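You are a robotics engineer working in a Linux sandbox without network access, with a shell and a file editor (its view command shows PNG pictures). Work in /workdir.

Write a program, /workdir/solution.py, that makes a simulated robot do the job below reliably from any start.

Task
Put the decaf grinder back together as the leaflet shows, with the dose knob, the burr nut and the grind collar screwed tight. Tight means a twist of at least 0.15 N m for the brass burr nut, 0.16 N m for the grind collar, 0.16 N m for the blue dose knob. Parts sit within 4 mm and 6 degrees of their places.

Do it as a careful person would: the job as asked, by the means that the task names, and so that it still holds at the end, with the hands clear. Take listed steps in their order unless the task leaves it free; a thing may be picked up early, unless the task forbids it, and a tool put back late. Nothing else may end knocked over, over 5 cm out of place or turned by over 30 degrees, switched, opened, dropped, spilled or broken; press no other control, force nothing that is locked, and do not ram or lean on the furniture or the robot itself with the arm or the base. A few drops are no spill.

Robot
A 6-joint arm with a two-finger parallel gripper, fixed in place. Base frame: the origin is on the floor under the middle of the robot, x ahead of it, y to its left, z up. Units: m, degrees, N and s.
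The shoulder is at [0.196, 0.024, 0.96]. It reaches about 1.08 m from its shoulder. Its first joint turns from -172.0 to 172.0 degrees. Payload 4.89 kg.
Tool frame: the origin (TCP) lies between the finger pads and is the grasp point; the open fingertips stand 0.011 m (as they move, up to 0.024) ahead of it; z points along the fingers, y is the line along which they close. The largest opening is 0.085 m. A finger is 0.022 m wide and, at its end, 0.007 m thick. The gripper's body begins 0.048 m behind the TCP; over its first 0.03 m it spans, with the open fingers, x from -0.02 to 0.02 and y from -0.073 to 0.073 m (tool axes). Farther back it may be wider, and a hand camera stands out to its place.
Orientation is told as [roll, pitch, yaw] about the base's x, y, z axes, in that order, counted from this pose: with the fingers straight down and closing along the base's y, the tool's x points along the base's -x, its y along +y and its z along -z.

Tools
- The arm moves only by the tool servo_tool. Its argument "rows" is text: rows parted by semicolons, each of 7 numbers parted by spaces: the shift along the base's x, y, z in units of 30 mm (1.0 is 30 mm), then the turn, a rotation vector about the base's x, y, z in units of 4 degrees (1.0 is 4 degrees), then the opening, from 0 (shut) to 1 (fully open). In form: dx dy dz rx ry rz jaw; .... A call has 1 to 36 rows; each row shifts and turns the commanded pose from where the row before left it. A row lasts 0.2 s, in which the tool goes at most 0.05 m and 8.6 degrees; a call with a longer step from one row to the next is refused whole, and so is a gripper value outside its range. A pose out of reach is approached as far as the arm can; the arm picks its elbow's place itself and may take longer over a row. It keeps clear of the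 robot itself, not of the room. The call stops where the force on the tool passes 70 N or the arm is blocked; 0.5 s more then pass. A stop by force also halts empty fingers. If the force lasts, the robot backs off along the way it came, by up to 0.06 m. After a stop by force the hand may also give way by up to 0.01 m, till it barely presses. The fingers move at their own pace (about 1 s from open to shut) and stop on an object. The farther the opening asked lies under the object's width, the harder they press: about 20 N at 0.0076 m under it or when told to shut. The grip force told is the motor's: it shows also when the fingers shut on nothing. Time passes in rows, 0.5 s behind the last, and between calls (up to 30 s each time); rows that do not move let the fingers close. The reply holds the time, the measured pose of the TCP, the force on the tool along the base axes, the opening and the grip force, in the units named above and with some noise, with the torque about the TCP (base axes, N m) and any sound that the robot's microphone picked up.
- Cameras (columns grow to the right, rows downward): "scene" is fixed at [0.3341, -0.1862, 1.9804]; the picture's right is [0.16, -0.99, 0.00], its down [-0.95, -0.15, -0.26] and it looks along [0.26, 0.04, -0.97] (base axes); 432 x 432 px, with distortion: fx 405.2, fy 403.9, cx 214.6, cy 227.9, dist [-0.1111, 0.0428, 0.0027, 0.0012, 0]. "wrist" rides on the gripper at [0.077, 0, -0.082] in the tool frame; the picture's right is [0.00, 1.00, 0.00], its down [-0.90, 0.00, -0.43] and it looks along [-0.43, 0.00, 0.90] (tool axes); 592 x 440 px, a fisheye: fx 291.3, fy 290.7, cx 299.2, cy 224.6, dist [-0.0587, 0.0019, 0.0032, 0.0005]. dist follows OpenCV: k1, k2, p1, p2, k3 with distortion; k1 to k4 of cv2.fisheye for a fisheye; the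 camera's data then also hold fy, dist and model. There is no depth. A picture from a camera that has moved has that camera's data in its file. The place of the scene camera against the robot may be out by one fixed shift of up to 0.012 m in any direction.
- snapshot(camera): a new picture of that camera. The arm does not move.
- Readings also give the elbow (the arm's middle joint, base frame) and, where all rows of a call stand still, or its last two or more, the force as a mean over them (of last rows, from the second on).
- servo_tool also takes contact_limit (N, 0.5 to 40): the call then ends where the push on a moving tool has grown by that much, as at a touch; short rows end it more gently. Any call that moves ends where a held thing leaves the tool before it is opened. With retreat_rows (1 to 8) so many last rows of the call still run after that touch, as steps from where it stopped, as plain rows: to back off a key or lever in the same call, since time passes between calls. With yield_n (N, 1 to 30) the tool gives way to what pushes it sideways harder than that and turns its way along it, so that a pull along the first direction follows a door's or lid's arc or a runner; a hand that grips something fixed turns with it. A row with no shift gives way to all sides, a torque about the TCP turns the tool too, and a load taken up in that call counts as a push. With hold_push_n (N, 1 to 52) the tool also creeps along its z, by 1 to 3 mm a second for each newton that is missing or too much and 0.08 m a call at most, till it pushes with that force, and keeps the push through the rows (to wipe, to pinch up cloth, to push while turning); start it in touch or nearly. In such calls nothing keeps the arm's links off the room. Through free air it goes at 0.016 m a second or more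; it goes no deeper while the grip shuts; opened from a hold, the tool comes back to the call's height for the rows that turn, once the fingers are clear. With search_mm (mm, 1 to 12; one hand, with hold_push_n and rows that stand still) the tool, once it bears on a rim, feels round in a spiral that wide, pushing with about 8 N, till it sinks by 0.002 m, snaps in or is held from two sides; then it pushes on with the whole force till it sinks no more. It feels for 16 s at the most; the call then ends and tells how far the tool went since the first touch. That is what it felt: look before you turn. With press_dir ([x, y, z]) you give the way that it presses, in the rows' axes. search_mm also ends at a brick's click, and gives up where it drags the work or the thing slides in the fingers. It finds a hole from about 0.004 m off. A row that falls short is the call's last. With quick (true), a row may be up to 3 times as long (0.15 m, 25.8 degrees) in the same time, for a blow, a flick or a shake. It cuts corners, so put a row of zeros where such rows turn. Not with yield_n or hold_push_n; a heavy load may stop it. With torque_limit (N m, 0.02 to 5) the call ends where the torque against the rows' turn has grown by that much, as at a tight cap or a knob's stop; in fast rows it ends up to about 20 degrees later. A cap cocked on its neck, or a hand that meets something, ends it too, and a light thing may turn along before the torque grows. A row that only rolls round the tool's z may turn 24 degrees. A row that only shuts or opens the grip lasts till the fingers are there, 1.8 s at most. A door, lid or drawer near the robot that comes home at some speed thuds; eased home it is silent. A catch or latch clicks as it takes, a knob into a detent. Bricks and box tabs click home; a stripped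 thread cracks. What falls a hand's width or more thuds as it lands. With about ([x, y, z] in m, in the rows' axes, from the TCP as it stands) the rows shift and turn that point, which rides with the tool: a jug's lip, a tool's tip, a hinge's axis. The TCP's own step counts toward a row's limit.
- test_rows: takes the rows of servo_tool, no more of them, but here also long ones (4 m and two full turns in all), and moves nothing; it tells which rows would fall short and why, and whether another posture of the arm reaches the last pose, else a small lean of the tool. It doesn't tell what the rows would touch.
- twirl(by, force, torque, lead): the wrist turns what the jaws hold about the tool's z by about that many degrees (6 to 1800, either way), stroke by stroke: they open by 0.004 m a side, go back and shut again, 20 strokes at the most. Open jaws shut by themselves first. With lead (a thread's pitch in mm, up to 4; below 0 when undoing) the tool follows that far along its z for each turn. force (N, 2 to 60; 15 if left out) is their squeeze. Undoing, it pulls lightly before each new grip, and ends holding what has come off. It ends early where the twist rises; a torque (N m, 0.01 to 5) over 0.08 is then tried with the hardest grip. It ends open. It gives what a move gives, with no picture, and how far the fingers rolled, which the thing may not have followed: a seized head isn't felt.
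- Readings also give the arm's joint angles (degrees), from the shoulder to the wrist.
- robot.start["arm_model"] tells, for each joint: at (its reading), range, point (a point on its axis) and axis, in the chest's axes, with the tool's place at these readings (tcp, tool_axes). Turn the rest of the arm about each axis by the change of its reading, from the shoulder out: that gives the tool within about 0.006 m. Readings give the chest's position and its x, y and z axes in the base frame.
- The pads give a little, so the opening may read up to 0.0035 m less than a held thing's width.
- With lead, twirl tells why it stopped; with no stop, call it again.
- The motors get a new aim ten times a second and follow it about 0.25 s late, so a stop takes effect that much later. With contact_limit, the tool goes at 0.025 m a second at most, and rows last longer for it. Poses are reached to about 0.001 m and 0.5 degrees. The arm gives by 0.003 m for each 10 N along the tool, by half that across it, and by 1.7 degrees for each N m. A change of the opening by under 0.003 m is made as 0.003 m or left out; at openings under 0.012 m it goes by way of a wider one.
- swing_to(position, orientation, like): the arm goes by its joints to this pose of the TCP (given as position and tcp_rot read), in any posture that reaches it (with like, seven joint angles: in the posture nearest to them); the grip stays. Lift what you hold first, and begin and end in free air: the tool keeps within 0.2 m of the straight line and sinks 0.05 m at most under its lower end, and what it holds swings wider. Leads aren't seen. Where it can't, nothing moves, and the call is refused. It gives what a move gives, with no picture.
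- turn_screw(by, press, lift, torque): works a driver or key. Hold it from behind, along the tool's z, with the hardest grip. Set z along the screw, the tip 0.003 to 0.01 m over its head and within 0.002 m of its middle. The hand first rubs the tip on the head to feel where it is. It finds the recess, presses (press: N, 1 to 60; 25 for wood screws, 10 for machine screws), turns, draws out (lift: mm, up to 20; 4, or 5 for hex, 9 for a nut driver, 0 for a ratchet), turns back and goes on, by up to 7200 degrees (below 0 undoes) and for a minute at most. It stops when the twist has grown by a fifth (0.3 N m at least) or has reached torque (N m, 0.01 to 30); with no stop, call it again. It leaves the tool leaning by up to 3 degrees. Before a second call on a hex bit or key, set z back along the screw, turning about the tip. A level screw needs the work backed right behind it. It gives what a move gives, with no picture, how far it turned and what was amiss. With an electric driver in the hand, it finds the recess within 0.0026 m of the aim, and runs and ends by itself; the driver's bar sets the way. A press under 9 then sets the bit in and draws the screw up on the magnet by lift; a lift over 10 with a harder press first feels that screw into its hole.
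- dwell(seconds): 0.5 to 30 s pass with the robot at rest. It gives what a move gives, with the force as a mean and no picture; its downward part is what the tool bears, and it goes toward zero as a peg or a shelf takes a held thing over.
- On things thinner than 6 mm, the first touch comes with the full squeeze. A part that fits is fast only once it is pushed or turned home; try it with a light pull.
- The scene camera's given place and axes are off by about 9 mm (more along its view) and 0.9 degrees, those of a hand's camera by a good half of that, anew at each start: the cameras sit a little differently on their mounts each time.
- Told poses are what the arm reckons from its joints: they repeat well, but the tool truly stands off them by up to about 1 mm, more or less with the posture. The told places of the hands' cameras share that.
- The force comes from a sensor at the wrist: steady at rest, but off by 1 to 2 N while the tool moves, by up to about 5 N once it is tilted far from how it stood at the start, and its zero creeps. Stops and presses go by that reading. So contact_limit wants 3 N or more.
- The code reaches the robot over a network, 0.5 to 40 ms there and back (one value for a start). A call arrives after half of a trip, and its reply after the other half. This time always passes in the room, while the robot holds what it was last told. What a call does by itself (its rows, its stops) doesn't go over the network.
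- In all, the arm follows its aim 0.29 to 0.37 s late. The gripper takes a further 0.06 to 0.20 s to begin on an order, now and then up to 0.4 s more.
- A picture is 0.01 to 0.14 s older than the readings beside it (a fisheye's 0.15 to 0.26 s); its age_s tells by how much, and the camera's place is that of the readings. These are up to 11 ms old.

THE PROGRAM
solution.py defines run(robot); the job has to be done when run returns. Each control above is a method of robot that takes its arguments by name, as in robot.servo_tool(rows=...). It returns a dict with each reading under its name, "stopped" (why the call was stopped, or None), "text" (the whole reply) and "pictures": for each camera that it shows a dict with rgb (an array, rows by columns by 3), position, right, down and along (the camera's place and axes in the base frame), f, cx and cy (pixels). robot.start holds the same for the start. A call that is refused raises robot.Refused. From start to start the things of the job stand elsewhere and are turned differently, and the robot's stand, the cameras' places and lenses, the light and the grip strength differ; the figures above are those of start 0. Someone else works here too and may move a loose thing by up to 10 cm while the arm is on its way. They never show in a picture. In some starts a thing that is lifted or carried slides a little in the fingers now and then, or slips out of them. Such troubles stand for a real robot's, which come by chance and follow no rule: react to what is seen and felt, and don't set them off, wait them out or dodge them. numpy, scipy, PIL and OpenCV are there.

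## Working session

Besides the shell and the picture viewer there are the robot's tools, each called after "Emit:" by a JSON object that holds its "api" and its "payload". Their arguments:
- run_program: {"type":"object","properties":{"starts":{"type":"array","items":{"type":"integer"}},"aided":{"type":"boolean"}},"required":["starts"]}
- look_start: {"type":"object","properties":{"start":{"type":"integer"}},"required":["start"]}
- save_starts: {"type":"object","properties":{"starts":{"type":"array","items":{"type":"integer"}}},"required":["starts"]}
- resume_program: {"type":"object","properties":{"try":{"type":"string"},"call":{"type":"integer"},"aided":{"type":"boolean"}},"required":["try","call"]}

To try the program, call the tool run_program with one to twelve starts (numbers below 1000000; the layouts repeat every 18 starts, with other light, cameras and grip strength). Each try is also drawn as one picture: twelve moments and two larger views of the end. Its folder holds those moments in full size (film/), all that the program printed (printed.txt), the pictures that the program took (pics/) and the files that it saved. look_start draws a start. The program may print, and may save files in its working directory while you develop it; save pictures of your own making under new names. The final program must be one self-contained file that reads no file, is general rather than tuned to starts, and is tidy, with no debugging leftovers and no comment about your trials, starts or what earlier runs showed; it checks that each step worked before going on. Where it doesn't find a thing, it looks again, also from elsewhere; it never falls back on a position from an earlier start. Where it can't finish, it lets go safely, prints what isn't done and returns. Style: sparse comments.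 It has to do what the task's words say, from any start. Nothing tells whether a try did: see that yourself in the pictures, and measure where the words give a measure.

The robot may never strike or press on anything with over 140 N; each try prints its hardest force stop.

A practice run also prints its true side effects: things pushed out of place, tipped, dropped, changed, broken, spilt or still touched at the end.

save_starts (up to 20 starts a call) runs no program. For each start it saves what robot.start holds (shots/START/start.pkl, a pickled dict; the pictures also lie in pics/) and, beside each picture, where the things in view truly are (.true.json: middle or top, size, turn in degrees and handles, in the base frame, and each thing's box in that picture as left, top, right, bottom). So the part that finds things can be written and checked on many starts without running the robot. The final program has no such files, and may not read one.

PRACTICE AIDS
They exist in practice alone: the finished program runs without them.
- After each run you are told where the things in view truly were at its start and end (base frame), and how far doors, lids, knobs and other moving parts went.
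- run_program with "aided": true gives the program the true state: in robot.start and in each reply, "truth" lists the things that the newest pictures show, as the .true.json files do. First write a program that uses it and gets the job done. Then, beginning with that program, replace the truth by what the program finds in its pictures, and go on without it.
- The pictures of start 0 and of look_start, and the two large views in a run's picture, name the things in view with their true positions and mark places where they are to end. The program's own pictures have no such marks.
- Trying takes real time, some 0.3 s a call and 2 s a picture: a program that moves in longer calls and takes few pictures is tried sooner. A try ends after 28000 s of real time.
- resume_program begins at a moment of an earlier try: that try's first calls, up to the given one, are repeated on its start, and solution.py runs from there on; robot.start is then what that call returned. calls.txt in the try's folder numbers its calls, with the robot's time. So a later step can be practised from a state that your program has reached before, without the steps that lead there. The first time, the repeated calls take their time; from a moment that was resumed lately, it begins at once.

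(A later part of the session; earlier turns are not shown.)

```bash
cd /workdir; cat src/47_scene.py src/50_arm.py src/55_hand.py
```

```text
SUPPORTS = {'board': ('pin', 'spring'), 'stand': ('hopper',)}
BY_SIZE = (('board', 'pan', 'ring', 'doser lid', 'burr', 'carrier', 'collar', 'hopper', 'hopper lid', 'star'),
           ('stand', 'sweeper', 'knob', 'nut', 'pin', 'guard'), ('spring',))
# Room that the hand keeps out of, but that is not looked for in pictures.
BACKGROUND = ('leaflet', 'plate', 'wall')
BOARD_TOP = 8 * MM
TABLE = np.array([(-0.29, 0.39), (-0.59, 0.59)])
PLAUSIBLE, SURE = 0.38, 0.5


def kind_of(name):
    return name.rstrip(' 123')


def resting(shape, R):
    """A shape's pose with the orientation R, on the table and over the origin."""
    return Pose(-(R @ shape.middle) * (1, 1, 0) - (shape.corners @ R.T)[:, 2].min() * UP, R)


def ways_to_rest(kind, tilt):
    """The poses in which a thing rests on the table at a tilt."""
    shape = SHAPES[kind]
    period = PERIODS.get(kind, 1) if tilt == 0 else 180 if kind in REVERSIBLE else 360
    step = min(math.degrees(4.5 * MM / shape.radius), 15) * (2 if tilt and shape.radius > 30 * MM else 1)
    return [resting(shape, spin(UP, yaw) @ spin((0, 1, 0), tilt)) for yaw in np.arange(0, period, step)]


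@functools.cache
def ways_to_lean(kind):
    """Poses at all the tilts in which a thing may be left after a fall."""
    shape = SHAPES[kind]
    step = 30 if shape.radius < 20 * MM else 10 if kind in ('ring', 'doser lid', 'hopper lid', 'collar') else 15
    most = {'pan': 30, 'pin': 180, 'sweeper': 180, 'guard': 120, 'hopper': 120}.get(kind, 90)
    turns = [spin(UP, yaw) @ spin((0, 1, 0), tilt) @ spin(UP, roll)
             for tilt in range(0, most + 1, step) for roll in range(0, PERIODS.get(kind, 1), step)
             for yaw in np.linspace(0, 360, int(360 / step * math.sin(math.radians(tilt))) + 1, endpoint=False)]
    return [resting(shape, R) for R in turns]


def footprint(points):
    return cv2.convexHull(np.float32(points[:, :2]))


def inside(outline, p):
    """How far a point lies inside a footprint."""
    return cv2.pointPolygonTest(outline, tuple(p[:2]), True)


class Thing:
    """A thing at a pose. It is perched if it rests on more than the table, the board or the stand."""

    def __init__(self, kind, pose, loose=True, perched=False, score=0.0):
        self.kind, self.shape, self.pose = kind, SHAPES[kind], pose
        self.loose, self.perched, self.score = loose, perched, score

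    @property
    def centre(self):
        return self.pose(self.shape.middle)

    @property
    def corners(self):
        return self.pose(self.shape.corners)

    @property
    def bottom(self):
        return self.corners[:, 2].min()

    @property
    def stable_tilt(self):
        return min((0, *TILTS.get(self.kind, ())), key=lambda tilt: abs(tilt - self.pose.tilt))

    @property
    def askew(self):
        return abs(self.stable_tilt - self.pose.tilt)

    def like(self, pose):
        """The one among the thing's equivalent poses that is nearest to a given pose."""
        own = self.reversed().pose if self.kind in REVERSIBLE and self.pose.axis @ pose.axis < 0 else self.pose
        roll = heading(own.R.T @ pose.R[:, 0])
        return own * Pose(R=spin(UP, roll - wrap(roll, PERIODS.get(self.kind, 1))))

    def reversed(self):
        return Thing(self.kind, self.pose.turned(spin(self.pose.R[:, 1], 180), self.centre), self.loose, self.perched)

    def variants(self):
        """The thing, turned in the ways that look much alike from afar."""
        pose, poses = self.pose, []
        if self.kind == 'sweeper':
            rolls = [spin(pose.R[:, 1], angle) for angle in range(0, 360, 45)]
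            poses = [pose.turned(R, pivot) for R in rolls[1:] for pivot in (pose.p, self.centre)]
            poses += [pose.turned(spin(pose.axis, a) @ R, self.centre) for R in rolls[::4] for a in (-24, -12, 12, 24)]
        elif self.kind in ('knob', 'nut'):
            ways = ways_to_rest(self.kind, 0) + ways_to_rest(self.kind, 90)
            poses = [way.moved(self.centre - way(self.shape.middle)) for way in ways]
        return [Thing(self.kind, k, perched=self.perched) for k in poses]

    def levelled(self):
        """The pose, tipped to the nearest tilt at which the thing rests on a level top."""
        hinge = toward(heading(self.pose.axis) + 90)
        return self.pose.turned(spin(hinge, self.stable_tilt - self.pose.tilt), self.centre)

    def distance(self, P):
        return self.shape.distance((P - self.pose.p) @ self.pose.R)

    def gap_to(self, other):
        return other.distance(self.pose(thinned(self.shape.skin, 1500))).min()

    def clashes(self, other):
        """Whether the two take up the same room, by more than a rough find explains."""
        if self.kind in SUPPORTS.get(other.kind, ()) or other.kind in SUPPORTS.get(self.kind, ()):
            return False
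        pairs = [(self, other), (other, self)][:1 + other.loose]
        if other.loose and not any(k.perched or k.pose.tilt > 20 or k.kind == 'board' for k in (self, other)):
            return any(inside(footprint(a.corners), b.centre) > -0.6 * inside(footprint(b.corners), b.centre)
                       for a, b in pairs)
        return any(a.gap_to(b) < -4.5 * MM for a, b in pairs) or norm(self.centre - other.centre) < 10 * MM


class Scene:
    """Where the things stand, as far as is known."""

    def __init__(self, grinder):
        self.frame, self.table = grinder, grinder.p[2]
        self.things = {kind: Thing(kind, grinder, loose=False) for kind in ('grinder', *BACKGROUND)}
        self.phantoms, self.last_seen = [], {}
        x, y = np.meshgrid(np.arange(-0.26, 0.14, 0.02), np.arange(-0.58, 0.58, 0.02))
        self.tabletop = grinder(np.c_[x.ravel(), y.ravel(), 0 * x.ravel()])

    def forget(self, name):
        """Takes a thing off the map, and returns it."""
        self.last_seen[name] = self.things[name].centre
        return self.things.pop(name)

    def distances(self, points, radii, skip=(), within=0.025):
        """How far some balls are from each of the things that they come near."""
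        found = {}
        for name, thing in self.things.items():
            near = np.linalg.norm(points - thing.centre, axis=1) - radii < thing.shape.radius + within
            if name not in skip and near.any():
                found[name] = min(within, (thing.distance(points[near]) - radii[near]).min())
        return found

    def hidden(self, thing, eye):
        """The share of a thing that the others hide from an eye."""
        P = thinned(thing.corners, 30)
        rays = P[:, None] + np.linspace(0.03, 0.9, 30)[:, None] * (eye - P)[:, None]
        blocked = [(other.distance(rays) < -1 * MM).any(1) for other in self.things.values()
                   if other is not thing and other.kind not in BACKGROUND and not other.shape.clear]
        return np.any(blocked, axis=0).mean()

    def neighbours(self, name, within):
        """The loose parts around a thing, the nearest first."""
        gaps = {other: self.things[name].gap_to(thing) for other, thing in self.things.items()
                if thing.loose and other != name and other not in SUPPORTS}
        return sorted((other for other in gaps if gaps[other] < within), key=gaps.get)

    def patch_around(self, p):
        return np.clip(self.frame.inv()(p)[:2, None] + (-0.2, 0.2), TABLE[:, :1], TABLE[:, 1:])

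    def floors(self, thing):
        """The heights of the table, the board or the stand that a thing may rest on where it is."""
        board = self.things.get('board')
        within = inside(footprint(board.corners), thing.centre) if board and thing.kind not in SUPPORTS else -1
        rises = [0] * (within < 4 * MM) + [BOARD_TOP] * (within > -4 * MM)
        return self.table + np.array(rises + [5 * MM] * (thing.kind == 'hopper' and thing.pose.tilt < 10))

    def mask(self, view, skip=(), level=None, edges=True):
        """Closes the parts of a picture that show known things; with a level, just their edges and what is higher."""
        covered = np.zeros_like(view.free)
        for name, thing in self.things.items():
            if name not in skip and name not in BACKGROUND:
                solids = [k for k in thing.shape.solids[name in SUPPORTS:]
                          if level is None or thing.pose(k.hull)[:, 2].max() > level + 15 * MM]
                view.paint(solids, thing.pose, covered, level or 0.0)
                if edges and len(solids) < len(thing.shape.solids):
                    view.draw(thing.shape, thing.pose, covered)
        if edges:
            view.draw(TABLE_TOP, self.frame, covered)
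        view.open = view.free * (1 - cv2.dilate(covered, np.ones((3, 3), np.uint8)))

    def unmask(self, view, name, thing=None, edges=False):
        """Closes the parts of a picture where other things may hide this one."""
        thing = thing or self.things[name]
        raised = thing.perched or thing.bottom > self.table + 14 * MM
        self.mask(view, [name], thing.corners[:, 2].max() if raised else None, edges)

    def examine(self, thing, views, trust=0.0):
        """The thing as it fits the views best near its pose, with a score for how well it shows."""
        views = best_views(views, thinned(thing.corners, 60))
        if not views:
            return Thing(thing.kind, thing.pose, perched=thing.perched)
        if thing.kind == 'spring':
            return self.fit_spring(thing, views)
        if thing.kind == 'pin' and abs(thing.pose.tilt - 90) < 45:
            return self.fit_fallen_pin(thing, views, trust)
        return self.fit(thing, views, trust)

    def reconsider(self, thing, views):
        """The thing, turned another way if that fits some close pictures of it clearly better."""
        while 0.1 < thing.score < 0.78 and thing.variants():
            fits = [thing] + [self.examine(other, views, TRUST) for other in thing.variants()]
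            merits = [merit(fit.shape, fit.pose, views) - 0.04 * fit.perched for fit in fits]
            if max(merits) < merits[0] + 0.05:
                break
            thing = fits[np.argmax(merits)]
        return thing

    def fit(self, thing, views, trust):
        kind, shape, fits = thing.kind, thing.shape, []
        if thing.perched:
            thing = Thing(kind, refine(shape, thing.pose, views, (8, 6, 4, 3, 2, 1.5), 4 * MM, 6))
            thing = thing.reversed() if kind in REVERSIBLE and thing.pose.tilt > 90 else thing
            fits = [(thing.pose, True, -0.05)]
            thing = Thing(kind, thing.levelled()) if thing.askew < 12 else None
            if thing:
                fits.append((refine(shape, thing.pose, views, rise=4 * MM), True, -0.025))
        for rise in self.floors(thing) - thing.bottom if thing else ():
            if abs(rise) < 5 * MM or not fits:
                fits.append((refine(shape, lifted(thing.pose, rise), views), False, 0))
        best = max((Thing(kind, pose, perched=perched, score=likeness(shape, pose, views, trust) + handicap)
                    for pose, perched, handicap in fits), key=lambda fit: fit.score)
        if kind not in PERIODS and best.pose.tilt < 0.5:
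            best.pose = Pose(best.pose.p, self.frame.R)
        return best

    def fit_fallen_pin(self, thing, views, trust):
        """The head fits either way round, so the way counts in which the thin shank shows and has room."""
        def worth(fit):
            shank = fit.pose(PIN_SHANK.skin)
            overlap = max(0.0, -self.things['plate'].distance(shank).min())
            return likeness(PIN_SHANK, fit.pose, views) + fit.score / 2 - 100 * overlap

        flipped = thing.pose.turned(spin(thing.pose.R[:, 1], 180), thing.pose(PIN_HEAD))
        return max((self.fit(Thing('pin', pose, perched=thing.perched), views, trust)
                    for pose in (thing.pose, flipped)), key=worth)

    def fit_spring(self, thing, views):
        fits, ways = [], ways_to_rest('spring', 0) + ways_to_rest('spring', 90)
        floors = [(z, False) for z in self.floors(thing) if abs(z - thing.bottom) < 10 * MM]
        for z, perched in floors + [(thing.bottom, True)] * thing.perched:
            poses = [Pose((*thing.centre[:2], z), self.frame.R) * way for way in ways]
            score, pose = match_outline(thing.shape, poses, views, rises=np.arange(-6, 7, 2) * MM if perched else (0,))
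            fits.append(Thing('spring', pose, perched=perched, score=score - 0.02 * perched))
        return max(fits, key=lambda fit: fit.score)

    def rate(self, thing, view):
        """How well one picture shows a thing at its pose."""
        if thing.kind == 'spring':
            return match_outline(thing.shape, [thing.pose], [view], reach=2 * MM)[0]
        return likeness(thing.shape, thing.pose, [view], TRUST)

    def has_strayed(self, name, views):
        """Whether some pictures show the place of a thing without it."""
        thing = self.things[name]
        for view in views:
            self.unmask(view, name)
        views = [view for view in views if view.shows(thinned(thing.corners, 100)).mean() > 0.7
                 and unit(view.camera.p - thing.centre)[2] > 0.7]
        return bool(views) and self.examine(thing, views, TRUST).score < 0.2

    def find(self, names, views, patch=TABLE):
        """Looks for things that rest on a patch of the table; the large ones first, to mask them."""
        for kinds in BY_SIZE:
            for count in (3, 8):
                wanted = [name for name in names if kind_of(name) in kinds and name not in self.things]
                if wanted:
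                    for view in views:
                        self.mask(view, edges='spring' not in kinds)
                    sweep, found = Sweep(views, self.frame, *patch), []
                    for kind in sorted(set(map(kind_of, wanted))):
                        rises = (0, BOARD_TOP) if kind in SUPPORTS['board'] else (0,)
                        for tilts in [(0, 90)] if kind == 'spring' else [(tilt,) for tilt in (0, *TILTS.get(kind, ()))]:
                            poses = [lifted(k, z) for tilt in tilts for k in ways_to_rest(kind, tilt) for z in rises]
                            found += self.propose(kind, sweep, poses, count + 3 * (kind == 'spring'), perched=False)
                    self.admit(wanted, found)

    def propose(self, kind, sweep, poses, count, perched):
        for rough, pose in sweep.candidates(SHAPES[kind], poses, count):
            thing = self.examine(Thing(kind, pose, perched=perched), sweep.views)
            shown = max(view.shows(thinned(thing.corners, 100)).mean() for view in sweep.views)
            thing.score = (thing.score * rough - 0.04 if kind == 'spring' else thing.score) * ramp(shown, 0.1, 0.6)
            yield thing

    def storeys(self, patch, margin):
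        """The heights over a patch of the table on which something may lie, each with the patch that it spans."""
        found = {(0, 0, 0): patch}
        for name, thing in self.things.items():
            for solid in thing.shape.solids if name not in BACKGROUND else ():
                P = self.frame.inv()(thing.pose(solid.hull))
                span = np.clip(np.c_[P.min(0) - margin, P.max(0) + margin][:2], patch[:, :1], patch[:, 1:])
                if np.ptp(P[:, :2], axis=0).min() > 15 * MM and np.ptp(span, axis=1).min() > margin:
                    found.setdefault((round(P[:, 2].max() / 0.008) * 0.008, *np.round(P.mean(0)[:2] / 0.05)), span)
        return [(key[0], span) for key, span in found.items()]

    def find_perched(self, name, views, patch):
        """Looks for a thing at any tilt, on the table or on other things; keeps an earlier find if it is better."""
        kind, last = kind_of(name), self.things.pop(name, None)
        found, shape = [last] * bool(last), SHAPES[kind]
        poses = [k for tilt in (0, 90) for k in ways_to_rest(kind, tilt)] if kind == 'spring' else ways_to_lean(kind)
        for height, span in self.storeys(patch, 0.5 * shape.radius):
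            for view in views:
                self.mask(view, level=self.table + height + min(shape.height, 20 * MM), edges=kind != 'spring')
            hanging = [lifted(k, height - k.p[2]) for k in poses if k.tilt < 50 and 8 * MM < k.p[2] < height]
            found += self.propose(kind, Sweep(views, self.frame, *span), [lifted(k, height) for k in poses] + hanging,
                                  2 if height else 5, perched=True)
        self.admit([name], found)

    def find_lost(self, name, views, patch):
        """The likeliest find for a thing that may have fallen and pushed others about, or None."""
        strays = {other: self.forget(other) for other, thing in list(self.things.items())
                  if thing.loose and thing.kind != 'spring' and self.has_strayed(other, views)}
        self.find([name, *strays], views, patch)
        self.things.update({other: k for other, k in strays.items() if other not in self.things and self.possible(k)})
        if name not in self.things or self.things[name].score < SURE and kind_of(name) != 'spring':
            self.find_perched(name, views, patch)
        return self.things.pop(name, None)

    def admit(self, names, found):
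        """Takes the best of some finds, as far as they can be real, for the things of these names."""
        for thing in sorted(found, key=lambda thing: -thing.score):
            name = next((n for n in names if kind_of(n) == thing.kind and n not in self.things), None)
            if name and thing.score > PLAUSIBLE and self.possible(thing):
                self.things[name] = thing

    def possible(self, thing):
        """Whether a find is borne by something, takes no other thing's room, and is no known lookalike."""
        others = [other for name, other in self.things.items() if name not in BACKGROUND]
        steady = thing.kind in PERIODS or thing.askew < 12
        borne = steady and abs(thing.bottom - self.table) < 6 * MM or min(map(thing.gap_to, others)) < 8 * MM
        lookalikes = [k.centre for k in self.phantoms if k.kind == thing.kind]
        if thing.kind == 'spring' and 'carrier' in self.things:
            lookalikes += [self.things['carrier'].pose(ear + 22 * MM * UP) for ear in POSTS]
        refuted = any(norm(p - thing.centre) < 12 * MM for p in lookalikes)
        return borne and not refuted and not any(map(thing.clashes, others))
SHOULDER = vec(0.06, 0, 0.96)
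TWIST_RANGE = 168


class Posture:
    """How the arm stands, elbow up, for a pose of the tool."""
    UPPER, FORE = 0.425, 0.392

    def __init__(self, tool):
        self.wrist, self.axis = tool.p - 0.242 * tool.axis, tool.axis
        out = (self.wrist - SHOULDER) * (1, 1, 0)
        self.bearing = heading(out) - math.degrees(math.asin(0.134 / max(norm(out), 0.134)))
        self.ahead, self.side = toward(self.bearing), toward(self.bearing + 90)
        back = unit(np.cross(self.side, tool.axis))
        self.knuckle = self.wrist + 0.1 * back
        self.span = math.hypot((self.knuckle - SHOULDER) @ self.ahead, self.knuckle[2] - SHOULDER[2])
        self.twist = math.degrees(math.atan2(np.cross(tool.R[:, 0], back) @ tool.axis, back @ tool.R[:, 0]))
        off_the_body = 0.15 + max(0.0, 1.0 - self.knuckle[2]) + max(0.0, abs(self.bearing) - 85) * 3 * MM
        self.in_reach = off_the_body < self.span < self.UPPER + self.FORE - 0.008
        self.sound = self.in_reach and abs(self.twist) < TWIST_RANGE and abs(self.side @ tool.axis) < 0.9

    def balls(self):
        """Centres and radii of balls that cover the forearm and the wrist."""
        end = self.knuckle - 0.127 * self.side
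        cosine = (self.UPPER ** 2 + self.span ** 2 - self.FORE ** 2) / (2 * self.UPPER * self.span)
        rise = math.asin((end[2] - SHOULDER[2]) / self.span) + math.acos(np.clip(cosine, -1, 1))
        elbow = SHOULDER + self.UPPER * (math.cos(rise) * self.ahead + math.sin(rise) * UP)
        centres = [*np.linspace(elbow, end, 8), (end + self.knuckle) / 2, self.knuckle, self.wrist,
                   self.wrist + 0.06 * self.axis]
        return np.array(centres), np.array([48] * 7 + [60, 50, 62, 60, 46]) * MM


def within_reach(pose):
    """The pose, drawn toward the shoulder until the arm reaches it."""
    for _ in range(100):
        posture = Posture(pose)
        if posture.in_reach:
            break
        pose = pose.moved(posture.ahead * math.copysign(5 * MM, 0.5 - posture.span))
    return pose


def split_turn(R):
    """A tool orientation as the rotation vector that tips it and the yaw before that."""
    tip = unit(np.cross(-UP, R[:, 2])) * math.radians(angle_between(-UP, R[:, 2]))
    return tip, heading((cv2.Rodrigues(-tip)[0] @ R @ FINGERS_DOWN)[:, 0])


def blend(a, b):
    """The degrees of turn from pose a to b within the wrist's range, and the tool's axes at any share of it."""
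    tips, yaws = [], []
    for pose in (a, b):
        (tip, yaw), posture = split_turn(pose.R), Posture(pose)
        tips.append(tip)
        yaws.append(posture.bearing + posture.twist + wrap(yaw - posture.bearing - posture.twist))
    swing = math.degrees(norm(tips[1] - tips[0])) + abs(yaws[1] - yaws[0])
    return swing, lambda t: (cv2.Rodrigues(tips[0] + t * (tips[1] - tips[0]))[0]
                             @ tool_axes(yaws[0] + t * (yaws[1] - yaws[0])))


def between(a, b, step=0.048, turn=8.0):
    """Poses that lead straight from a to b."""
    swing, axes = blend(a, b)
    n = max(1, math.ceil(norm(b.p - a.p) / step), math.ceil(swing / turn))
    return [Pose(a.p + t * (b.p - a.p), axes(t)) for t in np.arange(1, n + 1) / n]


def backed(tool, distance):
    return tool.moved(-distance * tool.axis)


def lifted(pose, height):
    return pose.moved(height * UP)
STILL = np.zeros(6)
ROW_SHIFT, ROW_TURN = 0.03, 4


def row(shift=(0, 0, 0), turn=(0, 0, 0)):
    return np.r_[np.asarray(shift) / ROW_SHIFT, np.asarray(turn) / ROW_TURN]


class Hand:
    """Moves the tool and takes its pictures."""

    def __init__(self, robot):
        self.robot, self.reading = robot, robot.start
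        self.jaw, self.mount = 1.0, Pose()
        self.from_camera = told_camera(robot.start['pictures']['wrist']).inv() * self.pose

    @property
    def pose(self):
        R = Rotation.from_euler('xyz', self.reading['tcp_rot'], degrees=True).as_matrix()
        return Pose(self.reading['position'], R @ FINGERS_DOWN)

    @property
    def gap(self):
        return self.reading['finger_gap']

    @property
    def span(self):
        """The widest that the fingers stand or are about to."""
        return max(self.gap, self.jaw * FULL_GAP)

    def look(self):
        picture = self.robot.snapshot(camera='wrist')['pictures']['wrist']
        return View(picture, told_camera(picture) * self.from_camera, self.gap, self.mount)

    def send(self, rows, **options):
        """Runs the rows; returns why they stopped, if they did."""
        for i in range(0, len(rows), 36):
            text = '; '.join(' '.join(f'{v:.5f}' for v in (*r, self.jaw)) for r in rows[i:i + 36])
            self.reading = self.robot.servo_tool(rows=text, **options)
            if self.reading['stopped']:
                break
        return self.reading['stopped']

    def move(self, *poses, step=0.048, rest=3, wary_below=-math.inf):
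        """Goes through some poses; the last descent under a height is slow and ends at a touch."""
        rows, last = [], self.pose
        for pose in poses:
            if rows and angle_between(rows[-1][:3], pose.p - last.p) > 60:
                rows.append(STILL)
            for now in between(last, pose, step):
                rows.append(row(now.p - last.p, Rotation.from_matrix(now.R @ last.R.T).as_rotvec(degrees=True)))
                last = now
        heights = self.pose.p[2] + np.cumsum([0] + [r[2] * ROW_SHIFT for r in rows])
        brisk = np.flatnonzero(heights > min(wary_below, heights.max() - 10 * MM))[-1]
        if brisk == len(rows):
            return self.send(rows + [STILL] * rest)
        return brisk and self.send(rows[:brisk]) or self.send(rows[brisk:] + [STILL] * rest, contact_limit=12)

    def shift(self, by, step=0.02, rest=0, **options):
        n = max(1, math.ceil(norm(by) / step))
        return self.send([row(by / n)] * n + [STILL] * rest, **options)

    def settle(self, pose, point, tolerance=0.35 * MM):
        """Brings the tool to a pose despite the joints' friction; point, in the tool frame, matters most."""
        for _ in range(5):
            miss = pose(point) - self.pose(point)
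            turn = Rotation.from_matrix(pose.R @ self.pose.R.T).magnitude()
            there = norm(miss[:2]) < tolerance and abs(miss[2]) < 1.5 * MM and turn < math.radians(0.5)
            if there or norm(self.reading['ft_force'][:2]) > 8 or self.move(pose, step=0.01, rest=1):
                break

    def set_gap(self, gap):
        self.jaw = float(np.clip(gap / FULL_GAP, 0, 1))
        return self.send([STILL])

    def twirl(self, **options):
        """Turns what is between the fingers; returns how far they rolled and why they stopped, if they did."""
        self.reading = self.robot.twirl(**options)
        self.jaw = self.gap / FULL_GAP
        return self.reading.get('fingers rolled', 0.0), self.reading['stopped'] or ''
```

```bash
cd /workdir; cat src/58_grip.py src/60_plan.py
```

```text
class Hold:
    """Where a part is gripped, in mm: a point between the pads, the height that the fingertips come down to, the width,
    and the radius of the wall for a pinch of the wall. A rough hold only serves to move a part elsewhere."""

    def __init__(self, anchor, tips, width, wall=0.0, rough=False):
        self.anchor, self.depth = vec(*anchor) * MM, (anchor[2] - tips) * MM
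        self.width, self.wall, self.rough = width * MM, wall * MM, rough
        self.free = self.width + 8 * MM
        self.least = 0.4 * self.width if rough else max(self.width - 4 * MM, self.width / 2)
        self.most = self.width + (7 if wall else 4) * MM


HOLDS = {
    'pan': Hold((-57, 0, 16), 9, 22),
    'star': Hold((0, 0, 20), 14.5, 22),
    'sweeper': Hold((0, 0, 10), 5, 22),
    'knob': Hold((0, 0, 7), 3, 25),
    'ring': Hold((0, 0, 52), 42, 3, wall=45.5),
    'doser lid': Hold((0, 0, 21), 13.5, 20),
    'burr': Hold((0, 0, 20), 14.5, 22),
    'nut': Hold((0, 0, 7), 3, 20),
    'spring': Hold((0, 0, 8), 4, 11),
    'carrier': Hold((0, 0, 44), 33, 41),
    'collar': Hold((0, 0, 50), 41.5, 54),
    'pin': Hold((0, 0, 37), 30, 14),
    'hopper': Hold((0, 0, 90), 80, 3, wall=53.3),
    'guard': Hold((0, 0, 50), 40, 12),
    'hopper lid': Hold((0, 0, 21), 13.5, 20),
}
# The heights on their axes about which parts that have fallen over can be gripped from any side.
ROUGH_HOLDS = {'sweeper': (8,), 'knob': (6,), 'nut': (6,), 'spring': (8,), 'pin': (34, 22, 10), 'hopper': (20,),
               'guard': (10,)}
SWEEPER_ENDS = Hold((0, 0, 1.3), -10, 72.4, rough=True)
PAD_HALF = 11 * MM
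LEANS = (0, 15, -15, 22, 30, -30, 45, -45, -52, 60, -60)
RAKE_LEANS = (30, -30, 45, -45, 60, -60)
OFFSETS = ((0, 0), (5, 0), (-5, 0), (0, 5), (8, 0), (-8, 0))


class Load(Thing):
    """A thing in the fingers; its pose is in the tool frame."""

    def __init__(self, name, pose, hold):
        super().__init__(kind_of(name), pose)
        self.name, self.hold = name, hold


class Grip:
    """A way to take a thing: the tool's pose, the load that it makes, and how wide the fingers open for it."""

    def __init__(self, tool, load, opening, cost):
        self.tool, self.load, self.opening, self.cost = tool, load, opening, cost
        self.strain = None

    def resembles(self, other):
        cosines = abs((self.tool.R * other.tool.R).sum(0))
        return norm(self.tool.p - other.tool.p) < 20 * MM and cosines.min() > 0.93


def closing_lines(thing):
    """The thing's hold, with each direction along which the fingers may close on it and the pose to go by."""
    for twin in [thing] + [thing.reversed()] * (thing.kind in REVERSIBLE and thing.pose.tilt > 30):
        pose = twin.pose
        level = pose.R[:, 1] if thing.kind == 'pan' or pose.tilt < 1 else unit(np.cross(UP, pose.axis))
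        for roll in range(0, 360, 180 if thing.kind == 'pan' else 15):
            across, y = (spin(pose.axis, angle) @ level for angle in (roll, wrap(roll, 180)))
            if thing.kind not in PERIODS:
                pose = Pose(pose.p, np.c_[np.cross(y, pose.axis), y, pose.axis])
            if abs(across[2]) < 0.6 and pose.tilt < UPSIDE_DOWN:
                yield HOLDS[thing.kind], across, pose


def rough_lines(thing):
    """Like closing_lines, for holds as wide as a fallen thing is in each level direction."""
    if thing.kind == 'sweeper' and thing.pose.tilt > 45 and abs(thing.pose.R[2, 1]) < 0.6:
        yield from ((SWEEPER_ENDS, side * thing.pose.R[:, 1], thing.pose) for side in (1, -1))
    for height in ROUGH_HOLDS.get(thing.kind, ()) if thing.pose.tilt > 20 else ():
        around = thing.pose(thing.shape.skin) - thing.pose(height * MM * UP)
        for yaw in range(0, 360, 15):
            x, y, z = (around @ spin(UP, yaw)).T
            ends = y[(abs(x) < PAD_HALF) & (z < 20 * MM)]
            if abs(ends.min() + ends.max()) < 6 * MM and np.ptp(ends) < 65 * MM:
                yield Hold((0, 0, height), height - 4, np.ptp(ends) / MM, rough=True), toward(yaw + 90), thing.pose


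def grips(name, thing, lines, leans=LEANS, offsets=OFFSETS):
    """The grips on a thing where it rests, along some closing lines."""
    floor, deeper = thing.bottom + 1.5 * MM, 6 * MM * (abs(thing.pose.tilt - 90) < 20)
    for (hold, across, pose), lean in itertools.product(lines, leans):
        down = unit(across * across[2] - UP)
        ahead, sign, tip = np.cross(down, across), math.copysign(1, lean), tip_reach(hold.width)
        R = spin(across, -lean) @ np.c_[-ahead, across, down]
        slant = 90 if hold.rough else angle_between(R[:, 2], -pose.axis)
        cost = (abs(lean) + slant * (3 if hold.wall else 1)) / 8 + 15 * abs(across[2])
        cost += (23 + 100 * hold.width) * hold.rough
        contact = np.linspace(-1, 1, 11)[:, None] * (hold.depth + 1 * MM) * pose.axis
        for side, (slide, rise) in itertools.product((-1, 1) if hold.wall else (0,), offsets):
            anchor = pose(hold.anchor) + side * hold.wall * across
            room = anchor[2] - floor - abs(across[2]) * (hold.width / 2 + 14 * MM) - tip_advance(hold.width)
            depth = min(hold.depth + deeper, room / -down[2]) - rise * MM
            corner = anchor + depth * down + ahead * (slide * MM - sign * PAD_HALF * math.cos(math.radians(2 * lean)))
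            tool = Pose(corner - R @ vec(sign * PAD_HALF, 0, tip), R)
            x, _, z = ((anchor + contact - tool.p) @ R).T
            if depth > 1.5 * MM and np.mean((abs(x) < PAD_HALF) & (z < tip)) > 0.4:
                load = Load(name, tool.inv() * pose, hold)
                for play, extra in ((14, 0), (7, 4)):
                    opening = min(hold.width + play * MM, FULL_GAP)
                    yield Grip(tool, load, opening, cost + extra + (abs(slide) + rise) * 0.8)


def touches(thing):
    """The ways in which an edge of the shut fingertips can bear on a thing; best behind it, if it can roll."""
    around, ideal = thing.pose(thing.shape.skin) - thing.centre, 0.3 if thing.pose.tilt < 5 else 1.4
    for yaw, lean, share in itertools.product(range(0, 360, 15), RAKE_LEANS, (-0.6, 0, 0.4, 0.7, 1, 1.4)):
        x, y, z = (around @ spin(UP, yaw)).T
        x, z, slope = x[abs(y) < 7 * MM], z[abs(y) < 7 * MM], math.tan(math.radians(abs(lean)))
        ahead, R = min(share * x.max(), x.max() + 3 * MM), tool_axes(yaw + 180 * (lean < 0), lean)
        height = (z - np.maximum((x - ahead) * slope, (ahead - x) / slope)).max()
        edge = thing.centre + ahead * toward(yaw) + height * UP
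        tool = Pose(edge - R @ vec(math.copysign(PAD_HALF, lean), 0, tip_reach(0)), R)
        yield Grip(tool, None, 0.0, abs(lean) / 8 + 20 * abs(share - ideal))
CELL = 0.01
GRID = np.stack(np.meshgrid(np.arange(-0.32, 0.42, CELL), np.arange(-0.62, 0.62, CELL)), -1)
# Where a thing may lie from the camera, ahead and aside for each unit of depth; each with a cost.
SIGHTS = ((0.1, 0, 0), (0.47, 0, 1.2), (0.45, 0.45, 1), (0.45, -0.45, 1), (0, 0.6, 1.5), (0, -0.6, 1.5))


def cheapest_walk(cost, a, b):
    """The rows and columns of the cheapest walk over a grid from cell a to cell b."""
    cells = np.arange(cost.size).reshape(cost.shape)
    steps = ((cells[:-1], cells[1:], 1), (cells[:, :-1], cells[:, 1:], 1),
             (cells[:-1, :-1], cells[1:, 1:], 1.41), (cells[1:, :-1], cells[:-1, 1:], 1.41))
    i, j, length = np.hstack([[p.ravel(), q.ravel(), np.full(p.size, k)] for p, q, k in steps])
    i, j = i.astype(int), j.astype(int)
    graph = sparse.csr_matrix((length * (cost.flat[i] + cost.flat[j]), (i, j)), shape=(cost.size,) * 2)
    onward = dijkstra(graph, directed=False, indices=cells[b], return_predecessors=True)[1]
    walk = [cells[a]]
    while walk[-1] != cells[b]:
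        walk.append(onward[walk[-1]])
    return np.unravel_index(walk, cost.shape)


def from_brink(xy):
    """How far points in the grinder's frame lie from the table's edge."""
    return np.minimum(xy - TABLE[:, 0], TABLE[:, 1] - xy).min(-1)


def turning(a, b):
    """A cost for rolling the wrist from one posture to another."""
    return abs(b.twist - a.twist) / 60 + (b.twist / 120) ** 2 if b.sound else math.inf


class Planner:
    """Chooses grips and routes that keep the arm, the hand and its load clear of the things around."""

    def __init__(self, scene):
        self.scene, self.fumbled, self.taken = scene, [], []

    def gaps(self, tool, gap, skip=(), load=None):
        """The distance from each thing nearby, and from the table."""
        points, radii = hand_balls(round(gap / MM))
        centres, sizes = Posture(tool).balls()
        carried = np.zeros((0, 3)) if load is None else load.pose(thinned(load.shape.skin, 400))
        P = np.vstack([tool(points), centres, tool(carried)])
        r = np.r_[radii, sizes, np.zeros(len(carried))]
        return self.scene.distances(P, r, skip), (P[:, 2] - r).min() - self.scene.table

    def clear(self, poses, gap, load, margin, skip=()):
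        """Whether the straight ways between the poses keep a margin from all things."""
        tools = poses[:1] + [tool for a, b in zip(poses, poses[1:]) for tool in between(a, b, step=0.02, turn=12)]
        return all(min(self.gaps(tool, gap, skip, load)[0].values(), default=1) > margin for tool in tools)

    def strain(self, tools, gaps, least, skip):
        """A cost for the tightness of some poses; infinite if one can't be taken."""
        worst = collections.defaultdict(lambda: 1.0)
        if not all(Posture(tool).sound for tool in tools):
            return math.inf
        for tool, gap in zip(tools, gaps):
            distances, height = self.gaps(tool, gap, skip)
            for name, distance in distances.items():
                worst[name] = min(worst[name], distance)
            if height < 0.8 * MM or any(d < least for name, d in distances.items() if name != 'leaflet'):
                return math.inf
        leaflet = max(0.0, -worst.pop('leaflet', 0.0)) / MM
        return leaflet / 4 + sum(max(0.0, 12 - distance / MM) ** 2 for distance in worst.values()) / 15

    def picking(self, grip):
        """The cost of bringing the fingers around a thing and closing them."""
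        load, width = grip.load, grip.load.hold.width
        for gap, back, least in ((grip.opening, 0, 0.8), (grip.opening, 0.02, 0.8), (load.hold.most, 0, 0)):
            points, radii = hand_balls(round(gap / MM))
            if (load.distance(points + (0, 0, tip_reach(width) - tip_reach(gap) - back)) - radii).min() < least * MM:
                return math.inf
        gaps = [grip.opening, width] + [width / 2, 0] * load.hold.rough
        tools = [grip.tool] * len(gaps) + [backed(grip.tool, d) for d in (0.02, 0.045)]
        tools += [within_reach(backed(grip.tool, 0.1)), within_reach(lifted(grip.tool, 0.03))]
        return self.strain(tools, gaps + [grip.opening] * 3 + [width], 2 * MM, [load.name])

    def placing(self, tools, load):
        """The cost of taking the load through the tool poses, and of letting go at the last."""
        hold, leave = load.hold, [backed(tools[-1], d) for d in (0, 0.02, 0.05)]
        cost = self.strain(leave + tools[::-1], [hold.free] * 3 + [hold.width] * len(tools), 0.8 * MM, [load.name])
        if cost < math.inf and len(tools) > 2 and not self.clear(tools[:-1], hold.width, load, 2.5 * MM, [load.name]):
            return math.inf
        return cost

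    def best_path(self, load, tool, paths, bound, known):
        """The cost and the path, out of some with their costs, that suit a load best; no path if none is under bound.

        known keeps the costs that were worked out before.
        """
        best, start, holder = (bound, None), Posture(tool), load.pose.inv()
        for cost, path in paths:
            end = path[-1] * holder
            if cost < best[0] and end.axis[2] < -0.3 and abs(end.R[2, 1]) < 0.6:
                cost += turning(start, Posture(end)) + angle_between(end.axis, -UP) / 9
                if cost < best[0]:
                    key = tuple(np.round(np.r_[load.hold.width, path[0].p, end.p, end.R.ravel() / 20] / MM))
                    if key not in known:
                        known[key] = self.placing([pose * holder for pose in path], load)
                    if cost + known[key] < best[0]:
                        best = (cost + known[key], path)
        return best

    def ranked(self, options, start):
        """Those of some grips that the arm can take, the likeliest first."""
        options, posture = list(options), Posture(start)
        for grip in options:
            grip.cost += turning(posture, Posture(grip.tool)) + 15 * sum(map(grip.resembles, self.fumbled))
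        return sorted((grip for grip in options if grip.cost < math.inf), key=lambda grip: grip.cost)

    def choose(self, options, paths):
        """The best of some grips, with the path to put the thing down by; or None."""
        best, tried, known = (math.inf, None), 0, {}
        for grip in options:
            if grip.cost >= best[0] or tried > 600:
                break
            if grip.strain is None:
                grip.strain = self.picking(grip)
            cost = grip.cost + grip.strain
            if cost < best[0]:
                tried += 20 if best[1] else 1
                extra, path = self.best_path(grip.load, grip.tool, paths, best[0] - cost, known)
                if path:
                    best = (cost + extra, (grip, path))
        return best[1]

    def free_spots(self, name, thing):
        """A few spots on the table with room around them, not far from a thing."""
        ring = np.array([toward(a) for a in range(0, 360, 30)] + [vec(0, 0)]) * thing.shape.radius * 0.8 + 5 * MM * UP
        ranked, spots = [], []
        for p in self.scene.tabletop:
            x, y, _ = self.scene.frame.inv()(p)
            if 0.42 < norm((p - SHOULDER)[:2]) < 0.8 and x > -0.24 + thing.shape.radius and abs(y) < 0.5:
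                distances = self.scene.distances(p + ring, np.zeros(len(ring)), [name], 0.12)
                room = min(min(distances.values(), default=1), 0.06)
                if room > 10 * MM:
                    ranked.append((norm(p - thing.centre) - 10 * room - 4 * distances.get('grinder', 0.12), p))
        for _, p in sorted(ranked, key=lambda pair: pair[0]):
            if len(spots) < 3 and all(norm((p - other)[:2]) > 0.08 for other in spots + self.taken):
                spots.append(p)
        return spots

    def awkwardness(self, name, thing):
        """How hard it would be to take a thing that was put down so, and to go on with it."""
        if thing.kind != 'pan' and not 1 < thing.pose.tilt < 179:
            return 0.0
        lines = [line for line in closing_lines(thing) if abs(line[1][2]) < 0.1]
        steep = [k for k in grips(name, thing, lines, (22, -30, -52), OFFSETS[:3]) if k.load.pose.axis[2] < -0.75]
        options = self.ranked(steep, Pose(thing.centre, tool_axes(heading(thing.centre - SHOULDER))))
        return next(filter(math.isfinite, (grip.cost + self.picking(grip) for grip in options)), math.inf)

    def detours(self, name, thing):
        """Lists of paths to free spots where a part can be taken anew: upright, or else on its side."""
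        spots, worst = self.free_spots(name, thing), 60 if thing.pose.tilt > UPSIDE_DOWN else math.inf
        for tilt in [0] * (thing.kind != 'pin') + list(TILTS.get(thing.kind, ())):
            rest = resting(thing.shape, spin((0, 1, 0), tilt))
            for spot in spots:
                goals = [Pose(spot, spin(UP, yaw)) * rest for yaw in range(0, 360, 15)]
                costs = [min(self.awkwardness(name, Thing(thing.kind, goal)), worst) for goal in goals]
                yield [(cost + drop, [lifted(goal, 0.025), lifted(goal, drop * MM)])
                       for drop in (0, 3, 6) for cost, goal in zip(costs, goals)]

    def plan_fitting(self, name, paths, start, square):
        """A grip on a thing with one of the paths, or None; a square grip lies along the thing's axis."""
        thing = self.scene.things[name]
        if (thing.pose.tilt if square else thing.askew) > 3:
            return None
        ways = ((0,), OFFSETS[:1]) if square else (LEANS, OFFSETS)
        return self.choose(self.ranked(grips(name, thing, closing_lines(thing), *ways), start), paths)

    def plan_detour(self, name, start):
        """A grip on a thing with a path to a free spot, or None."""
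        thing = self.scene.things[name]
        options = self.ranked(grips(name, thing, [*closing_lines(thing), *rough_lines(thing)]), start)
        return next(filter(None, (self.choose(options, paths) for paths in self.detours(name, thing))), None)

    def crowding(self, name, p):
        """A cost for how hemmed in, or how far out, a thing would be at a point."""
        gaps = self.scene.distances(p + [10 * MM * UP, 40 * MM * UP], np.zeros(2), [name], 0.08).values()
        return 5000 * sum((0.08 - gap) ** 2 for gap in gaps) + 500 * max(0.0, norm((p - SHOULDER)[:2]) - 0.75)

    def pulls(self, name):
        """Free shifts that bring a thing more into the open, each with a cost; the best first."""
        thing, found = self.scene.things[name], []
        P = thing.pose(thinned(thing.shape.skin, 400))

        def room(shift):
            return min([2 * MM, *self.scene.distances(P + shift, np.zeros(len(P)), [name, 'leaflet']).values()])

        for pull in (length * toward(yaw) for length in (0.025, 0.05) for yaw in range(0, 360, 15)):
            cost, end = self.crowding(name, thing.centre + pull), self.scene.frame.inv()(thing.centre + pull)[:2]
            if cost < self.crowding(name, thing.centre) - 2 and from_brink(end) > 0.03:
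                if all(room(t * pull) > room(0) - 1 * MM for t in np.linspace(0.1, 1, 6)):
                    found.append((cost, pull))
        return sorted(found, key=lambda pair: pair[0])

    def plan_rake(self, name, start):
        """A touch on a low thing with a shift that draws it into the open, or None."""
        thing, pulls, best = self.scene.things[name], self.pulls(name), (math.inf, None)
        if not pulls or thing.bottom > self.scene.table + 0.023 or thing.corners[:, 2].max() > self.scene.table + 0.07:
            return None
        for touch in self.ranked(touches(thing), start):
            tools = [touch.tool] + [backed(lifted(touch.tool, 8 * MM), d) for d in (0, 0.03, 0.06)]
            cost = touch.cost + self.strain(tools, [0] * 4, 2 * MM, [name])
            for extra, pull in pulls:
                extra += (angle_between(pull, touch.tool.axis * (-1, -1, 0)) / 20) ** 2
                if cost + extra < best[0]:
                    extra += self.strain([touch.tool.moved(t * pull) for t in (0.3, 0.6, 1)], [0] * 3, 2 * MM, [name])
                    best = min(best, (cost + extra, (touch, pull)), key=lambda pair: pair[0])
        return best[1]

    def vantages(self, thing, gap, count):
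        """Poses, clear of everything, from which the camera sees a thing well and from different sides."""
        low = 0.075 if thing.kind == 'spring' else 0.15
        above = vec(*thing.centre[:2], max(self.scene.table + low, thing.corners[:, 2].max() + low * 2 / 3))
        bearing, ways, chosen = Posture(Pose(above, FINGERS_DOWN)).bearing, [], []
        for rise, turn, (ahead, aside, cost) in itertools.product(np.arange(0, 0.3, 0.04), range(-90, 91, 45), SIGHTS):
            R, depth = tool_axes(bearing + turn), above[2] + rise - LENS[2] - thing.centre[2]
            tool = within_reach(Pose(above + R @ vec(depth * ahead - LENS[0], depth * aside) + rise * UP, R))
            ways.append((cost + rise / 0.04 + abs(turn) / 50, tool))

        @functools.cache
        def hindrance(tool):
            return 8 * self.scene.hidden(thing, tool(LENS)) if self.clear([tool], gap, None, 20 * MM) else math.inf

        for _ in range(count):
            best = (math.inf, None)
            for cost, tool in sorted(ways, key=lambda way: way[0]):
                angles = [angle_between(tool(LENS) - thing.centre, k(LENS) - thing.centre) for k in chosen]
                cost += sum(max(0.0, 28 - angle) / 5 for angle in angles)
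                if cost < best[0] and cost + hindrance(tool) < best[0]:
                    best = (cost + hindrance(tool), tool)
            if best[1] is None:
                raise Trouble(f'the {thing.kind} cannot be looked at')
            chosen.append(best[1])
        return chosen[::-1]

    def way_out(self, tool, gap, load):
        """The nearest pose, back along the fingers or to one side, from which the hand can rise straight up."""
        poses = [backed(tool, back) for back in (0, 0.03, 0.06, 0.1)]
        if load:
            poses += [lifted(tool, 0.01).moved(d * toward(a)) for d in (0.04, 0.08, 0.12) for a in range(0, 360, 30)]
        for margin, pose in itertools.product((1.5 * MM, -3 * MM), map(within_reach, poses)):
            way = [lifted(tool, 4 * MM)] * bool(load) + [lifted(pose, 4 * MM), within_reach(lifted(pose, 0.15))]
            if self.clear(way, gap, load, margin, ['leaflet', *SUPPORTS]):
                return pose
        return tool

    def route(self, start, goal, gap, load):
        """Waypoints from the start to the goal."""
        if not load and self.clear([start, goal], gap, load, 8 * MM):
            return [goal]
        a, b = self.way_out(start, gap, load), self.way_out(goal, gap, load)
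        hanging = max(k.p[2] - self.gaps(k, gap, load=load)[1] for k in (a, b))
        ways = [(7 * MM, self.low_way(a, b, gap, load))] if load else []
        ways += [(18 * MM, [within_reach(lifted(k, max(0.0, z - k.p[2]))) for k in (a, b)])
                 for z in hanging + np.arange(0.12, 0.5, 0.02)]
        for margin, way in ways:
            if self.clear(way, gap, load, margin, ['wall']) and self.clear(way, gap, load, 1 * MM):
                poses = [start, a, *way, b, goal]
                return [k for last, k in zip(poses, poses[1:-1]) if norm(k.p - last.p) > 2 * MM] + [goal]
        raise Trouble('there is no clear way for the hand')

    def headroom(self, tools, gap, load):
        """For each cell of the grid, how high the load's centre has to be for the hand and the load to pass."""
        relief = np.zeros(GRID.shape[:2], np.float32)
        for thing in self.scene.things.values():
            for solid in thing.shape.solids if thing.kind != 'wall' else ():
                P = self.scene.frame.inv()(thing.pose(solid.hull))
                cells = cv2.convexHull(np.int32(np.round((P[:, :2] - GRID[0, 0]) / CELL)))
                relief = np.maximum(relief, cv2.fillConvexPoly(0 * relief, cells, float(P[:, 2].max())))
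        points, radii = hand_balls(round(gap / MM))
        balls = []
        for tool in tools:
            wrist, sizes = (k[-3:] for k in Posture(tool).balls())
            P = np.vstack([tool(points), wrist, tool(load.corners)]) - tool(load.centre)
            r = np.r_[radii, sizes, np.zeros(len(load.corners))]
            balls.append([np.hypot(P[:, 0], P[:, 1]) + r, r - P[:, 2]])
        reach, depth = np.hstack(balls)
        needs = [cv2.dilate(relief, cv2.getStructuringElement(cv2.MORPH_ELLIPSE, (2 * k + 7,) * 2))
                 + depth[reach >= k * CELL].max() for k in range(int(reach.max() / CELL) + 1)]
        return np.max(needs, axis=0) + 14 * MM

    def low_way(self, a, b, gap, load):
        """Waypoints that keep a load as near the bare table as the things on it allow, so that it cannot fall far."""
        frame, axes = self.scene.frame, blend(a, b)[1]
        need = self.headroom([a] + between(a, b, step=1, turn=25), gap, load)
        ends = [frame.inv()(tool(load.centre)) for tool in (a, b)]
        brink = ramp(from_brink(GRID), 0.12, 0.0)
        cost = (1 + (need - need.min()) / 0.015) * (1 + 12 * brink)
        cells = [np.unravel_index(np.linalg.norm(GRID - p[:2], axis=2).argmin(), need.shape) for p in ends]
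        walk = cheapest_walk(cost, *cells)
        P = np.c_[GRID[walk], ndimage.grey_closing(ndimage.maximum_filter1d(need[walk], 5), 9)]
        share = np.cumsum(1 / cost[walk]) / np.sum(1 / cost[walk])
        stops = [(vec(*p[:2], max(p[2], P[k, 2])), t) for p, k, t in zip(ends, (0, -1), (0, 1))]
        stops[1:1] = zip(P[2:-2:2], share[2:-2:2])
        return [within_reach(Pose(frame(p) - axes(t) @ load.centre, axes(t))) for p, t in stops]
```

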